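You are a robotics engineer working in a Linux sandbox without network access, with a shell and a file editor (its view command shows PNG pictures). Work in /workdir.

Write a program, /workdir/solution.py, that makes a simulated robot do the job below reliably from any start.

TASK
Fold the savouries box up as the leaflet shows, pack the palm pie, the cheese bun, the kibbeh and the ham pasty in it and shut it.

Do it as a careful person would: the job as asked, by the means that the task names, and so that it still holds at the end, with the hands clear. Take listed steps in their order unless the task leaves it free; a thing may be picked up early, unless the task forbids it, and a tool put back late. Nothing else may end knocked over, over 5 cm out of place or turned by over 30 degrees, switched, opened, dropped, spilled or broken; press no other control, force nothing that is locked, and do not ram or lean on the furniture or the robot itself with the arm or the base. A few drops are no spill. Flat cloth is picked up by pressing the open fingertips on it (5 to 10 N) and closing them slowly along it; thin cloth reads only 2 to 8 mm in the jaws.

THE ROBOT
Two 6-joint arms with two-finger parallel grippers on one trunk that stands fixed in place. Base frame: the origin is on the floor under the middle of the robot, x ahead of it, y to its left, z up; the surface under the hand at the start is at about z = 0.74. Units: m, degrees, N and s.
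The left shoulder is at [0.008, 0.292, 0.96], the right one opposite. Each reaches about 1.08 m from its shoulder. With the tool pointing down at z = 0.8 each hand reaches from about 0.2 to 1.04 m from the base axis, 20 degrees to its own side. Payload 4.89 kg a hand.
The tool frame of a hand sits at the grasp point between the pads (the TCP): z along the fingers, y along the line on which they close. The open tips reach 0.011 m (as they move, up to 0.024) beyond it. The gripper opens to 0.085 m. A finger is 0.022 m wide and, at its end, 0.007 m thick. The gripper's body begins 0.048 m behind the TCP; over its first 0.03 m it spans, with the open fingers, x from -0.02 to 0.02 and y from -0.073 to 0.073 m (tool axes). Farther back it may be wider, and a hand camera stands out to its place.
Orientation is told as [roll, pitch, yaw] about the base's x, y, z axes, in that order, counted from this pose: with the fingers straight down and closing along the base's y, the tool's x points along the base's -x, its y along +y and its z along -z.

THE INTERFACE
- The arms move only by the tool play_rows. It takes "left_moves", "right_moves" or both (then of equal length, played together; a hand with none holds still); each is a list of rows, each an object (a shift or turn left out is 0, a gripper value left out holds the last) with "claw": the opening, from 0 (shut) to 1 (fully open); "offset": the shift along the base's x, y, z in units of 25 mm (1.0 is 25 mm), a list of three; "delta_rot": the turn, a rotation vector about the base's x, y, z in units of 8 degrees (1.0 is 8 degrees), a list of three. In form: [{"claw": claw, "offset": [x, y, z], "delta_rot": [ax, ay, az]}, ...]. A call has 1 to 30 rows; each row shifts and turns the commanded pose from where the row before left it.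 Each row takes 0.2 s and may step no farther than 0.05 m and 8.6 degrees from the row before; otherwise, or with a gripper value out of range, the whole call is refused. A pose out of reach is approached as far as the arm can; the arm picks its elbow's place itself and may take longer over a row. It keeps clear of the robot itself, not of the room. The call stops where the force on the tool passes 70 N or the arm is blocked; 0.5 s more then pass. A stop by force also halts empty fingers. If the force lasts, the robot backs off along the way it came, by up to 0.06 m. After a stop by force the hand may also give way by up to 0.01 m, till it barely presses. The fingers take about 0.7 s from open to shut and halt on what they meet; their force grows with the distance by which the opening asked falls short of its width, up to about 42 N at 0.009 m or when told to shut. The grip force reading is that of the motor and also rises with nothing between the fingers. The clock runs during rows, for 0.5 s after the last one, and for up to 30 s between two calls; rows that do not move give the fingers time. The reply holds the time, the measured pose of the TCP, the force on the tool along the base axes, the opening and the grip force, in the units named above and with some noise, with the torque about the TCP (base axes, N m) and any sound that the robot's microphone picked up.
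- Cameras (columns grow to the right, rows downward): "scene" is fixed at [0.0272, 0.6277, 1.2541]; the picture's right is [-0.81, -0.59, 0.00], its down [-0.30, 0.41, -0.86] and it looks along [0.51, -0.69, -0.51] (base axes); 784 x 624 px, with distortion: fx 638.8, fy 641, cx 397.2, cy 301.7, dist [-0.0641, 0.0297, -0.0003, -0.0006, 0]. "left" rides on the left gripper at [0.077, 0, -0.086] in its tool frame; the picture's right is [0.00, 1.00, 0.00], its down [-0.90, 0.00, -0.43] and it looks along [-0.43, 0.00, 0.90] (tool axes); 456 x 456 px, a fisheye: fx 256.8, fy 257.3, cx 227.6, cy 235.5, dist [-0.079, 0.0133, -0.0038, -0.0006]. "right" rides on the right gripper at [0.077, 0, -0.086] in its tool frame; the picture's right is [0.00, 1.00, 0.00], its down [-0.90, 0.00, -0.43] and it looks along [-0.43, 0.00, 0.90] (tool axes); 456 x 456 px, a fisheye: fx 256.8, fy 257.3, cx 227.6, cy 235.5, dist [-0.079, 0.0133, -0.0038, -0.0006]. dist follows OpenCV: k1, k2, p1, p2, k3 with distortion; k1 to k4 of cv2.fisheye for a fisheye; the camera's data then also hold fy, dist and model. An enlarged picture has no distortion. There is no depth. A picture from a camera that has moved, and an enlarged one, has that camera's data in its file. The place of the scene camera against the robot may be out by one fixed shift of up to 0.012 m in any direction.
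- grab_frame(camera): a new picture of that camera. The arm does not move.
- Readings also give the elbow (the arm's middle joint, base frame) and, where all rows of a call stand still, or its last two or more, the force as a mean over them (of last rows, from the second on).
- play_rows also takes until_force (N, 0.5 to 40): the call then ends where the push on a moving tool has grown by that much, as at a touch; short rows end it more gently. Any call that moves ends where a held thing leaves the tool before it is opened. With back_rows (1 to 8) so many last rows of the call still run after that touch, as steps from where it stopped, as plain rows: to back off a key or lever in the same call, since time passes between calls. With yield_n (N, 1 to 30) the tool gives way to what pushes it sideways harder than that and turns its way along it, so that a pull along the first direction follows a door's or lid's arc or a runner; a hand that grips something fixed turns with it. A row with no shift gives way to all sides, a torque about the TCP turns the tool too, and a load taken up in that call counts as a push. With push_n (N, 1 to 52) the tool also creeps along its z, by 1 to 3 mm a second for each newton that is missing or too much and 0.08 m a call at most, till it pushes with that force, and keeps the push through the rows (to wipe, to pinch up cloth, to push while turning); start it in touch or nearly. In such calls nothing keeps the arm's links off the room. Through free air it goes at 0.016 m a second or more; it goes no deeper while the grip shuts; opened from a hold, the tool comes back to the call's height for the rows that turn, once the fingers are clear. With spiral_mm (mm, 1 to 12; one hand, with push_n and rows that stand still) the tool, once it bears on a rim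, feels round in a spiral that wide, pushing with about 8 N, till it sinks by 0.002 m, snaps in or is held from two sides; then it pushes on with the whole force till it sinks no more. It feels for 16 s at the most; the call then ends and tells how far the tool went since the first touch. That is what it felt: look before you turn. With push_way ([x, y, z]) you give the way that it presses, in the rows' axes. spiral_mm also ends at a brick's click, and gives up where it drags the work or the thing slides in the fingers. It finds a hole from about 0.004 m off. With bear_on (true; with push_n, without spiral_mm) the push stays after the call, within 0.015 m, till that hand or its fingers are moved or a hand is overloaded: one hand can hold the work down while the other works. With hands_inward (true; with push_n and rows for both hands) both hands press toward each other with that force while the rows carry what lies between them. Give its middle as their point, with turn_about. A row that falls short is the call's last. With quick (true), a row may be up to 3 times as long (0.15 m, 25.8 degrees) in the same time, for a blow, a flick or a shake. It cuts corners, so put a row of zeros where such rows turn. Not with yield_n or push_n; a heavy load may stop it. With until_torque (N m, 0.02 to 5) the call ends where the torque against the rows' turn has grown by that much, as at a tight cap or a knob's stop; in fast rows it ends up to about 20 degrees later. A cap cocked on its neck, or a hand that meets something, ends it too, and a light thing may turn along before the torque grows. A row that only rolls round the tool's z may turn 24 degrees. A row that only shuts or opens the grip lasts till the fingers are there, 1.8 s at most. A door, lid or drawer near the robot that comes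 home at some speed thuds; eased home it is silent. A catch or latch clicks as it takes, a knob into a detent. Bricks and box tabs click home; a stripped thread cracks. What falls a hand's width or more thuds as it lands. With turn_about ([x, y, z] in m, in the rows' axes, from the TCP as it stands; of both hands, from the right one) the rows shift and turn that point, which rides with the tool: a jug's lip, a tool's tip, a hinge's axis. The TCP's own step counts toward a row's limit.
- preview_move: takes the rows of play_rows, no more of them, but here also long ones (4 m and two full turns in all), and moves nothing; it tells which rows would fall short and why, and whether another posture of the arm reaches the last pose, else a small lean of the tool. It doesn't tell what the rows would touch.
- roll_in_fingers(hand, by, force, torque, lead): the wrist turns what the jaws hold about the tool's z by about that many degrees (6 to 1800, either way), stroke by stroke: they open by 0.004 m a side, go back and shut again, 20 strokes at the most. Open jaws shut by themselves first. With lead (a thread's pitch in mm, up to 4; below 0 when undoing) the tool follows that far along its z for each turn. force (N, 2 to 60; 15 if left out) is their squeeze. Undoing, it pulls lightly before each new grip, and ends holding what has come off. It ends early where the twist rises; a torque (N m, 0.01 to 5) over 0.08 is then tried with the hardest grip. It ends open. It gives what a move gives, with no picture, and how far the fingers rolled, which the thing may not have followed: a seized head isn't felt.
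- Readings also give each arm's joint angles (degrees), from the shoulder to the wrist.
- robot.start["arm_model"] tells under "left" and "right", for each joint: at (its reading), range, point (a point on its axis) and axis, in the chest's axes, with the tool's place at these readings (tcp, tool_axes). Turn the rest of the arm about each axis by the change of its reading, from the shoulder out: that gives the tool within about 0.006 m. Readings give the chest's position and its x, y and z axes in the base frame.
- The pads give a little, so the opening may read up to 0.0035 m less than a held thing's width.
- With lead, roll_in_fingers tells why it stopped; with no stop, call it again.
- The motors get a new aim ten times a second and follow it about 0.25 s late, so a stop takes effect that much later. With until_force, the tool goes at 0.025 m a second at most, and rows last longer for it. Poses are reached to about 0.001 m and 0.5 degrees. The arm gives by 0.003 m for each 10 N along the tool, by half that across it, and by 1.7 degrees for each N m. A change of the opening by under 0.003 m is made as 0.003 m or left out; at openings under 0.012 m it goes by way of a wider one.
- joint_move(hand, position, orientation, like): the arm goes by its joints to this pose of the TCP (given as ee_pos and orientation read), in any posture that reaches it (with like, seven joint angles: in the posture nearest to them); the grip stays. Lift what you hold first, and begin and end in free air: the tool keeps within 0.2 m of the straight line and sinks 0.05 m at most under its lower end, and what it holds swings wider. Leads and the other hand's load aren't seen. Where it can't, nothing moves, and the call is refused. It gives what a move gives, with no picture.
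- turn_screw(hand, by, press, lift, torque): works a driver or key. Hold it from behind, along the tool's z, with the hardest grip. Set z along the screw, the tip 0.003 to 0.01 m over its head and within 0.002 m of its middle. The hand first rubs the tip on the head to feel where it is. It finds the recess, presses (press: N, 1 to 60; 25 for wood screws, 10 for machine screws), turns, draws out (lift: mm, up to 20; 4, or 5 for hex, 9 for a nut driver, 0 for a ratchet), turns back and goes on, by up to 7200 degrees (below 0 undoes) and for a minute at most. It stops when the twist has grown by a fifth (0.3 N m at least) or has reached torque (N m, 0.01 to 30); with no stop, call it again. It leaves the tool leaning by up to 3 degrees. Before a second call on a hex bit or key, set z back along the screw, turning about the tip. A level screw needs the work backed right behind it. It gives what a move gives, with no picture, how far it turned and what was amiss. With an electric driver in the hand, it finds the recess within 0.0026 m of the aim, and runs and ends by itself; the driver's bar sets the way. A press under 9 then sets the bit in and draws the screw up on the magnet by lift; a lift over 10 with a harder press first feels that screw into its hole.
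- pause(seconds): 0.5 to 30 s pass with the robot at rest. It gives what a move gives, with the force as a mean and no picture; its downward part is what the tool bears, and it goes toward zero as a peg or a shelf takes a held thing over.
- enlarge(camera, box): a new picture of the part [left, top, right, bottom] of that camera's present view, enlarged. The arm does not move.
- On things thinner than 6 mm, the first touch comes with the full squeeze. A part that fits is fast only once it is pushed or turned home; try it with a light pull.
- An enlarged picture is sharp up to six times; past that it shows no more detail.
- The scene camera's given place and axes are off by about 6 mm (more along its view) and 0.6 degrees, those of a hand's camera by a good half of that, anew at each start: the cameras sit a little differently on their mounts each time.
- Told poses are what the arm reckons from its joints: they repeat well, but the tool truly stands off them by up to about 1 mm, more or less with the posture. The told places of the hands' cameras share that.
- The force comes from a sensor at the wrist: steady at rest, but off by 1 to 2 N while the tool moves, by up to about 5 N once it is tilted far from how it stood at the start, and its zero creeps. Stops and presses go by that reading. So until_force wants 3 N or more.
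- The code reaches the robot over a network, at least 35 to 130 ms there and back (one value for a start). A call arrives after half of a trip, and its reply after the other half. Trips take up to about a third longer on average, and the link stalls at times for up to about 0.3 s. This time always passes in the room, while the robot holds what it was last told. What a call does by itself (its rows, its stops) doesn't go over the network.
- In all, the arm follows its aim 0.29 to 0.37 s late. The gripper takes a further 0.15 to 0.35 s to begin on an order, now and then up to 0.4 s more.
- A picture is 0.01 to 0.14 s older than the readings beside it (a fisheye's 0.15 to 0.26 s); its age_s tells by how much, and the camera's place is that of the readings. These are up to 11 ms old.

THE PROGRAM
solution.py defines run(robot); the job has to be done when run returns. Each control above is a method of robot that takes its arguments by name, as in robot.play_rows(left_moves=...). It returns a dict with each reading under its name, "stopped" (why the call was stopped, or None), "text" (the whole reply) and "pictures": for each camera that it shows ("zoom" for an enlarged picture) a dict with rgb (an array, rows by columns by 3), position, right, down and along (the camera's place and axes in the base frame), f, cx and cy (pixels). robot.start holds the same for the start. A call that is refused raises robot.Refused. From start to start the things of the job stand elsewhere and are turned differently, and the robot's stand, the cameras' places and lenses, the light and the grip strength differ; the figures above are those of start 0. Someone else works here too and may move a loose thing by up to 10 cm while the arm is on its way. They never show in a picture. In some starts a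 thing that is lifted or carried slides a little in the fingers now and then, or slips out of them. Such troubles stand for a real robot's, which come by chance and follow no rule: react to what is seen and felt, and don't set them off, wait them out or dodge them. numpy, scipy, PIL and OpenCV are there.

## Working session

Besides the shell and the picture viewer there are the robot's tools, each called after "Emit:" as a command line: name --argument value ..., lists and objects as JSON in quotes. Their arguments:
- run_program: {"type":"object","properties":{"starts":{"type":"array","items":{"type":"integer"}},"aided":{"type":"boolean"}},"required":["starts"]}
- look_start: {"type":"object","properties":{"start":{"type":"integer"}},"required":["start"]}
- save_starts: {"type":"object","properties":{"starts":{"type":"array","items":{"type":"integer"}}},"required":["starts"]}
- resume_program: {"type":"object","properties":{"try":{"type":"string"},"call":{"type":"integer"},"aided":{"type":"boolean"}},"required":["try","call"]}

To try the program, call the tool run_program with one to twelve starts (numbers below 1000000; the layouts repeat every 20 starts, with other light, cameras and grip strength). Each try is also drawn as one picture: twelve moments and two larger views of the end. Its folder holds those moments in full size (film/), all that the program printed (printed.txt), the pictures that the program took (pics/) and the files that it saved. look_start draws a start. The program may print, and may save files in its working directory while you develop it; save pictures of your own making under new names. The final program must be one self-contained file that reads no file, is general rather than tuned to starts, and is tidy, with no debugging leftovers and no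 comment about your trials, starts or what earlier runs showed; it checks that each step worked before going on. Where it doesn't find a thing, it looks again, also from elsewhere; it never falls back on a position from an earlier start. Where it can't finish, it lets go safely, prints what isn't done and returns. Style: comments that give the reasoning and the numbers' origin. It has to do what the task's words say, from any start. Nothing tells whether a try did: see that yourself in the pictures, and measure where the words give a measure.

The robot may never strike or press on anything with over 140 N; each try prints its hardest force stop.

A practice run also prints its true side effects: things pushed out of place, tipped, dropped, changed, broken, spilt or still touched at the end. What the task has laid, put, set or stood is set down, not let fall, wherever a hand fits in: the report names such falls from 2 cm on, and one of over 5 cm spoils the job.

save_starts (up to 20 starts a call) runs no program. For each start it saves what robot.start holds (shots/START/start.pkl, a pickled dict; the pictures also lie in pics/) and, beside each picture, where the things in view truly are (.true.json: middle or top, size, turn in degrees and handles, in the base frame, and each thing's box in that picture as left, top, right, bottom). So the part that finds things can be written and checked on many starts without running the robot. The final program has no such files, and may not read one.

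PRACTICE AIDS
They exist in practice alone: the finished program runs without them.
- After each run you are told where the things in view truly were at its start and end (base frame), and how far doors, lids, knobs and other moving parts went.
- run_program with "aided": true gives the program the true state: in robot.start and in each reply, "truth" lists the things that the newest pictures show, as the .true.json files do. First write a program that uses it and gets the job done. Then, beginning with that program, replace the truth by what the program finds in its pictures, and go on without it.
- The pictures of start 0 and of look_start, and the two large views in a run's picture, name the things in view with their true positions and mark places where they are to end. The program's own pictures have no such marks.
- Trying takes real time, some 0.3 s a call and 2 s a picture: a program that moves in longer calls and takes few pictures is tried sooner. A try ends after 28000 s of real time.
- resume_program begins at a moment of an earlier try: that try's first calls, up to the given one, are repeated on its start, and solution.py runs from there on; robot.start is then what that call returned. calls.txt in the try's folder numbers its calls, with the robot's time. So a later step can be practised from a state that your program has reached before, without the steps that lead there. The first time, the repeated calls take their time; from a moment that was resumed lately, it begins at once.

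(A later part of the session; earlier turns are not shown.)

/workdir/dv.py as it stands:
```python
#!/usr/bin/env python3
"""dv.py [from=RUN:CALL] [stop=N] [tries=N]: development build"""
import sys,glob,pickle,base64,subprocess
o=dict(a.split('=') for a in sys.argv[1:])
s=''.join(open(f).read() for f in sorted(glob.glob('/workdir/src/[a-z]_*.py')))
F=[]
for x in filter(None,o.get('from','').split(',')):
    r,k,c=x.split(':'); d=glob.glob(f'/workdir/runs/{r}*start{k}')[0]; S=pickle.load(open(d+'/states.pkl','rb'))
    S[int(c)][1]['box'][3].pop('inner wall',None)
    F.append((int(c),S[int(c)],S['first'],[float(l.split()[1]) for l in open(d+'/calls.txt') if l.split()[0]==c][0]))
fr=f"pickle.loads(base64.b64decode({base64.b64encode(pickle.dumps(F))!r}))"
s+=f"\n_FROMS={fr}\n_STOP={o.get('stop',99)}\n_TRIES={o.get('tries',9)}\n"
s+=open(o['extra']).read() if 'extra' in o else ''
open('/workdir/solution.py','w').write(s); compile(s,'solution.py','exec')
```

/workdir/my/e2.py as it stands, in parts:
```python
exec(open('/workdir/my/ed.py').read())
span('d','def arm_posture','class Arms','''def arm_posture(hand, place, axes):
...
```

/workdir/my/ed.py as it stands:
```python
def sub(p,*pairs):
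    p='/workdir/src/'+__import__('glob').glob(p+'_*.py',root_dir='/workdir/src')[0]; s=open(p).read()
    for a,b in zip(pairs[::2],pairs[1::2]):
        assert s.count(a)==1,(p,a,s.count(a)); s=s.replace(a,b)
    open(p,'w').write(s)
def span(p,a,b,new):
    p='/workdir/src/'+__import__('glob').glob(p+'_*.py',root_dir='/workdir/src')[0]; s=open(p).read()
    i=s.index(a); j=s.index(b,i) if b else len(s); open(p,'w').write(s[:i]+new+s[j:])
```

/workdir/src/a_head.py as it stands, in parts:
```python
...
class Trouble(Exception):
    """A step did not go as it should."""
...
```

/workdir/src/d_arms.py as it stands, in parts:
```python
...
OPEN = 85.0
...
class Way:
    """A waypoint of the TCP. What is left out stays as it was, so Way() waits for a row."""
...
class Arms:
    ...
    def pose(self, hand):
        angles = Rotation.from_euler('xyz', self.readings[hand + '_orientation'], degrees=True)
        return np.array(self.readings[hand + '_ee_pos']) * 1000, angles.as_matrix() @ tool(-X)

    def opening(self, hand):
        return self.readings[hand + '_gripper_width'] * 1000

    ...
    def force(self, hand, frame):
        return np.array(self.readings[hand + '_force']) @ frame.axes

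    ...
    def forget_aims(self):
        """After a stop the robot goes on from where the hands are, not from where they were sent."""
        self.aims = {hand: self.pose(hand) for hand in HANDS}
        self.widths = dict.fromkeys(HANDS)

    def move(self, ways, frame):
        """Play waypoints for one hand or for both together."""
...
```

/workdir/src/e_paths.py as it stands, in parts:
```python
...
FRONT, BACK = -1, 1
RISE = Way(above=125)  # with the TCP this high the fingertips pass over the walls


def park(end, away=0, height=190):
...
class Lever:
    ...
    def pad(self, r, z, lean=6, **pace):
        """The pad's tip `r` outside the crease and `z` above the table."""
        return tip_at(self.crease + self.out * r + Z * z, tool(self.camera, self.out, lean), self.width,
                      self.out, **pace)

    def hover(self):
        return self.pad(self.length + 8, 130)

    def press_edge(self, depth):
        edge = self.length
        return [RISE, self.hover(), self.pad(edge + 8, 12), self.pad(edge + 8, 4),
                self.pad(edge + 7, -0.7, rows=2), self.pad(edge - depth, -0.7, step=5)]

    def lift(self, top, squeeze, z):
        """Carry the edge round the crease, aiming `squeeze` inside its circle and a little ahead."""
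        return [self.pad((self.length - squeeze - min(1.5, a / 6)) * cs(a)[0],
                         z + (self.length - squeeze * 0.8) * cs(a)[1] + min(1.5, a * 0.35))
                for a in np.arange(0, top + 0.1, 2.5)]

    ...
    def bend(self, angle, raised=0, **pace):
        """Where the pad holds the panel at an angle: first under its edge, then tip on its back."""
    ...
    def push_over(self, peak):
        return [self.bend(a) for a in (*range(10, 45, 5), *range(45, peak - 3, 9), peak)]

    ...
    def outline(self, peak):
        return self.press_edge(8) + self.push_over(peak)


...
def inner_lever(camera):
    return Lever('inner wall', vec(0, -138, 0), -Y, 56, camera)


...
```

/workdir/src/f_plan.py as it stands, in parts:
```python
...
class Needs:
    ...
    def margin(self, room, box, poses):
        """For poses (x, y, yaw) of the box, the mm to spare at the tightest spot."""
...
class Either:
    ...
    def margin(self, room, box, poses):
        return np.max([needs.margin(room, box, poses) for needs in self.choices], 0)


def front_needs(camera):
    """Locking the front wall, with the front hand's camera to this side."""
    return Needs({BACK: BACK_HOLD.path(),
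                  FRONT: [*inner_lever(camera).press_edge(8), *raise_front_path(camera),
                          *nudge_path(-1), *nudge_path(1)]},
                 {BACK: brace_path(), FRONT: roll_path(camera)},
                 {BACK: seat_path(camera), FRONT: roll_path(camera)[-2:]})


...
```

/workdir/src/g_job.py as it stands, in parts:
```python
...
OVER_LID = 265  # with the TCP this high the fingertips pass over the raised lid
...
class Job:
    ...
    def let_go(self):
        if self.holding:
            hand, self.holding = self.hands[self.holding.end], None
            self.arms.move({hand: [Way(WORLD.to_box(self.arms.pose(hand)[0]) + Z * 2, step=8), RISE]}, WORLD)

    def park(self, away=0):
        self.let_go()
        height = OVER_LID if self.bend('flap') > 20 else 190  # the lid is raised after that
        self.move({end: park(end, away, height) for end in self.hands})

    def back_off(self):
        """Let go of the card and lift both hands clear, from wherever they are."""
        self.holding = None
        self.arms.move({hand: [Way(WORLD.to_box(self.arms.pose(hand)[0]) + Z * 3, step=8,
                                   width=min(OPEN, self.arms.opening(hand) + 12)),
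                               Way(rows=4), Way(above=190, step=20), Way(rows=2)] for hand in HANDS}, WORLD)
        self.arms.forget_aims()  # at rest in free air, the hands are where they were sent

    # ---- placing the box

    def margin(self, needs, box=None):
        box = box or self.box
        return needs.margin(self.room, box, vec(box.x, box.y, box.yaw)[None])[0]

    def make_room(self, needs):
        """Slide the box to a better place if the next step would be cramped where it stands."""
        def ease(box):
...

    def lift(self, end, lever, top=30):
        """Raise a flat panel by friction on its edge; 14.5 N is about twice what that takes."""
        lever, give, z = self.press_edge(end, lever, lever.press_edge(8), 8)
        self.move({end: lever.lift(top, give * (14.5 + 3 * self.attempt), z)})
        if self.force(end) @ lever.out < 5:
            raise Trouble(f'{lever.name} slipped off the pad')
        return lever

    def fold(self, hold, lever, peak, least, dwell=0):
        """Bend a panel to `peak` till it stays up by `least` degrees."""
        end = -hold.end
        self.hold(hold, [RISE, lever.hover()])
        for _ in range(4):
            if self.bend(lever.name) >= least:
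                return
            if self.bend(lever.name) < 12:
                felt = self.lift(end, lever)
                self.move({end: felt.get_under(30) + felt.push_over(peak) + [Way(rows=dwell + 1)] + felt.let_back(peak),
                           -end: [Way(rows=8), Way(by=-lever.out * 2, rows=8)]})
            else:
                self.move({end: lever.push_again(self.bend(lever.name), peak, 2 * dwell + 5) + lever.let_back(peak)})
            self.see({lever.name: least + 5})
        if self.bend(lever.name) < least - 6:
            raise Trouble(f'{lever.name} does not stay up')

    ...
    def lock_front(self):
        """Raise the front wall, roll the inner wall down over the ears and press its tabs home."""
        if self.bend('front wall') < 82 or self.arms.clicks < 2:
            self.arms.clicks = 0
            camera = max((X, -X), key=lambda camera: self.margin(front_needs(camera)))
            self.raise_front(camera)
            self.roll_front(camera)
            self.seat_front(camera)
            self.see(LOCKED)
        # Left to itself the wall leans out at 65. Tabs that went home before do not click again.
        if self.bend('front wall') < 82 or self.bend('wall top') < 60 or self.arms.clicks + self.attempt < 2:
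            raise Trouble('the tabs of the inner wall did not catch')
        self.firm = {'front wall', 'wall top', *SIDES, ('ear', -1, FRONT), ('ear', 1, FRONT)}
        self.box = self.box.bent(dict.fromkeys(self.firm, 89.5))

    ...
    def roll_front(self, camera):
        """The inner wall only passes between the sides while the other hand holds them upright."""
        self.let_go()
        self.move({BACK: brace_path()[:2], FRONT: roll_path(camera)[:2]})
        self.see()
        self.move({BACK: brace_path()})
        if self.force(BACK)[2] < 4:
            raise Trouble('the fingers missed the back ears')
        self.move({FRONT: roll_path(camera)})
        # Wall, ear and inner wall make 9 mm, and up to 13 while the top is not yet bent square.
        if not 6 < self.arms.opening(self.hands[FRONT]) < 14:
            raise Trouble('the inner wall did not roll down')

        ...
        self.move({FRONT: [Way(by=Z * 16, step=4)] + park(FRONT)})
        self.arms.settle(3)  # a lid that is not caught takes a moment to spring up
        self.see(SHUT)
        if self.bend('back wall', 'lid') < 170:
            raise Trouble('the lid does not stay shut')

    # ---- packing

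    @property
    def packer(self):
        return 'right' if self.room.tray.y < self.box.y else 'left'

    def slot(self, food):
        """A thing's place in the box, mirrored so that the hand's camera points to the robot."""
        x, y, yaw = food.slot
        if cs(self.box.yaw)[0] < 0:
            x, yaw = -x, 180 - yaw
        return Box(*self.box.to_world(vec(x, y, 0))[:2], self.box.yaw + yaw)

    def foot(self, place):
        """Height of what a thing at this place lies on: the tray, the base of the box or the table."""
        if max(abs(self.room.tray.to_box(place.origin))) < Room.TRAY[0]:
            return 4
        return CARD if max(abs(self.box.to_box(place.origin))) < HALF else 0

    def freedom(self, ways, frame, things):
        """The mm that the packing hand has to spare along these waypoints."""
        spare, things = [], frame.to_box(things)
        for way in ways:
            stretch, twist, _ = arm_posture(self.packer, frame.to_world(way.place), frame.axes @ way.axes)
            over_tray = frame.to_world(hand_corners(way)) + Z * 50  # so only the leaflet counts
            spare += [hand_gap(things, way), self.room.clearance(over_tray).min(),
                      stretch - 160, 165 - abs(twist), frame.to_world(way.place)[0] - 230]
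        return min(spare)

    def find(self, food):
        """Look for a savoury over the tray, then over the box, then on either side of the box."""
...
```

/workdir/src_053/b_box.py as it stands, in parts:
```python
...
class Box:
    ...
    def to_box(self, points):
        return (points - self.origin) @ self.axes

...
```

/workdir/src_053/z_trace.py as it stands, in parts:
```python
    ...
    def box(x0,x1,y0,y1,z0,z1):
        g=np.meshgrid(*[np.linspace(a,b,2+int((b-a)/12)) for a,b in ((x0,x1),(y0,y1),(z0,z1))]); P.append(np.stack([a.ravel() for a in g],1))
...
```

```bash
cd /workdir && ls runs/053_start23 | head -20; head -c 1500 runs/053_start23/printed.txt; for d in runs/05[13]_*; do echo "$d: $(grep 'food#' $d/log.txt | grep -o 'food#[0-9]* [a-z]* *[a-z]* foot [0-9.]* ([^)]*)' | awk '{ $1=""; print }' | grep -E 'foot (3.0|4) ' | sed -E 's/ foot [0-9.]+ \(([-0-9]+) ([-0-9]+) .*/ \1,\2/; s/ (palm|cheese|ham) / /' | tr '\n' ';' | cut -c1-330)"; done
```

```text
calls.txt
film
film.png
log.txt
pics
printed.txt
seen.pkl
solution.py
states.pkl
lock the front wall: the fingers missed the back ears
The box is folded, packed and shut.
runs/051_start20:  pie 383,-283; pie 383,-283; pie 480,29; bun 372,-367; bun 372,-366; bun 491,84; kibbeh 466,-294; kibbeh 467,-294; kibbeh 421,33; pasty 455,-378; pasty 454,-378; pasty 454,-381; pasty 454,-381; pasty 439,-260; pasty 439,-260; pasty 435,93; pie 481,30; bun 490,84; kibbeh 421,34; pasty 435,92;
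runs/051_start21:  pie 464,-229; pie 463,-229; pie 505,203; bun 523,-170; bun 523,-171; bun 510,259; kibbeh 404,-169; kibbeh 404,-170; kibbeh 448,199; pasty 464,-110; pasty 464,-109; pasty 453,261; pie 506,204; bun 510,259; kibbeh 448,199; pasty 453,260;
runs/051_start22:  pie 512,-177; pie 512,-177; pie 514,195; bun 474,-102; bun 473,-102; bun 519,250; kibbeh 437,-215; kibbeh 436,-215; kibbeh 455,193; pasty 398,-140; pasty 397,-140; pasty 398,-139; pasty 397,-140; pasty 461,254; pie 515,196; bun 519,251; kibbeh 455,193; pasty 461,254;
runs/051_start23: 
runs/051_start24: 
runs/051_start25: 
runs/051_start26:  pie 369,-110; pie 369,-110; pie 535,159; bun 367,-194; bun 367,-194; bun 536,213; kibbeh 454,-112; kibbeh 418,-159; kibbeh 418,-158; kibbeh 475,154; pasty 451,-197; pasty 450,-196; pasty 481,213; pie 534,160; bun 535,213; kibbeh 475,155; pasty 481,211; pie 534,155; bun 533,204; kibbeh 474,150; pasty 482,198; pie 533,149; bun 53
runs/051_start27: 
runs/051_start28:  pie 495,-326; pie 495,-325; pie 454,56; bun 563,-275; bun 562,-276; bun 465,112; kibbeh 445,-257; kibbeh 444,-257; kibbeh 395,61; pasty 513,-207; pasty 513,-207; pasty 513,-207; pasty 513,-206; pasty 514,-206; pasty 514,-206; pasty 410,122; pie 457,57; bun 466,111; kibbeh 397,60; pasty 410,122;
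runs/051_start29:  pie 506,-238; pie 506,-239; pie 541,12; bun 443,-296; bun 443,-295; bun 564,63; kibbeh 562,-301; kibbeh 562,-301; kibbeh 485,30; pasty 499,-357; pasty 488,-277; pasty 488,-275; pasty 510,85; pie 541,13; bun 563,63; kibbeh 485,30; pasty 510,83;
runs/051_start31:  pie 462,-140; pie 474,-168; pie 473,-168; pie 408,295; bun 406,-203; bun 407,-203; bun 408,236; kibbeh 525,-196; kibbeh 525,-196;
runs/051_start39: 
runs/053_start23:  pie 519,-287; pie 519,-287; pie 556,44; bun 575,-350; bun 574,-352; bun 537,96; kibbeh 582,-231; kibbeh 582,-232; kibbeh 501,19; pasty 638,-296; pasty 637,-296; pasty 483,77; pie 555,44; bun 537,97; kibbeh 501,19; pasty 485,76;
runs/053_start25: 
runs/053_start26:  pie 369,-110; pie 370,-110; pie 528,181; bun 367,-194; bun 367,-194; bun 529,239; kibbeh 453,-112; kibbeh 454,-112; kibbeh 468,179; pasty 451,-197; pasty 451,-196; pasty 476,240; pie 528,182; bun 529,238; kibbeh 468,179; pasty 477,238;
runs/053_start27:  pie 557,-103; pie 556,-103; pie 526,197; bun 473,-89; bun 473,-89; bun 529,252; kibbeh 542,-187; kibbeh 541,-186; kibbeh 468,194; pasty 458,-172; pasty 458,-173; pasty 473,255; pie 528,197; bun 531,252; kibbeh 469,194; pasty 474,255;
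runs/053_start31: 
runs/053_start32: 
runs/053_start33:  pie 542,-215; pie 542,-215; pie 546,169; bun 626,-219; bun 625,-219; bun 549,224; kibbeh 545,-131; kibbeh 545,-131; kibbeh 488,166; pasty 630,-134; pasty 630,-136; pasty 493,225; pie 547,171; bun 550,224; kibbeh 488,165; pasty 494,224;
runs/053_start39:  pie 403,-240; pie 403,-238; pie 584,49; bun 486,-224; bun 484,-223; bun 561,100; kibbeh 386,-157; kibbeh 385,-156; kibbeh 533,18; pasty 470,-141; pasty 469,-141; pasty 509,73; pie 584,51; bun 561,102; kibbeh 533,19; pasty 510,73;
```

```bash
cd /workdir && cat > my/e3.py <<'E'
exec(open('/workdir/my/ed.py').read())
sub('e','''    def press_edge(self, depth):
        edge = self.length
        return [RISE, self.hover(), self.pad(edge + 8, 12), self.pad(edge + 8, 4),
                self.pad(edge + 7, -0.7, rows=2), self.pad(edge - depth, -0.7, step=5)]
''','''    def press_edge(self, sink=0):
        """Slide the pad along the table, aiming PRESS mm past the edge."""
        edge = self.length
        return [RISE, self.hover(), self.pad(edge + 8, 12), self.pad(edge + 8, 4),
                self.pad(edge + 7, -0.7, rows=2), self.pad(edge - PRESS, -0.7 - sink, step=5)]
''','return self.press_edge(8) + self.push_over(peak)','return self.press_edge() + self.push_over(peak)',
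'''RISE = Way(above=125)  # with the TCP this high the fingertips pass over the walls
''','''RISE = Way(above=125)  # with the TCP this high the fingertips pass over the walls
PRESS = 8  # arm, finger and card give this much to a push of about 14 N on an edge
''')
sub('f','inner_lever(camera).press_edge(8)','inner_lever(camera).press_edge()')
span('g','    def press_edge(','    def fold(','''    def lift(self, end, lever, top=30):
        """Raise a flat panel by friction on its edge. Gives the lever with its crease as felt."""
        # Pulling toward the robot makes an arm rise by about 1 mm. The holder leans against it.
        sink = 1.2 * max(0, (self.box.axes @ lever.out)[0])
        self.move({end: lever.press_edge(sink), -end: [Way(by=lever.out * 2)]})
        tip, push = self.arms.tip(self.hands[end], self.box, lever.out), self.force(end) @ lever.out
        beyond = (tip - lever.crease) @ lever.out - lever.length
        if push < 3 or abs(beyond) > 6:
            raise Trouble(f'the edge of {lever.name} is not where it was seen')
        lever = replace(lever, crease=lever.crease + lever.out * beyond)
        # 14.5 N is about twice the push at which friction overcomes the crease.
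        squeeze = (beyond + PRESS) / max(push, 4) * (14.5 + 3 * self.attempt)
        self.move({end: lever.lift(top, squeeze, tip[2])})
        if self.force(end) @ lever.out < 5:
            raise Trouble(f'{lever.name} slipped off the pad')
        return lever

''')
sub('g','''        if self.force(BACK)[2] < 4:
''','''        if self.force(BACK)[2] < 2:
''','''            camera = max((X, -X), key=lambda camera: self.margin(front_needs(camera)))
''','''            camera = max((X, -X), key=lambda camera: min(self.margin(front_needs(camera)), 15))
''')
span('g','    def park(self, away=0):','    # ---- placing','''    @property
    def clear_height(self):
        return OVER_LID if self.bend('flap') > 20 else 190  # the lid is raised after the flap

    def park(self, away=0):
        self.let_go()
        self.move({end: park(end, away, self.clear_height) for end in self.hands})

    def back_off(self):
        """Let go of the card, lift both hands alike, so that they cannot meet, and part them."""
        self.holding = None
        places = {end: self.box.to_box(self.arms.pose(hand)[0]) for end, hand in self.hands.items()}
        rise = self.clear_height - min(place[2] for place in places.values())
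        self.move({end: [Way(places[end] + Z * 3, width=min(OPEN, self.arms.opening(hand) + 12), step=8),
                         Way(rows=4), Way(above=min(places[end][2] + rise, 330), step=20), Way(rows=2)]
                   for end, hand in self.hands.items()})
        self.arms.forget_aims()  # at rest in free air, the hands are where they were sent
        with suppress(Trouble):
            self.move({end: [Way(by=Y * 50 * end)] for end in self.hands})

''')
E
python3 my/e3.py && ./dv.py
```

```text
(no output)
```

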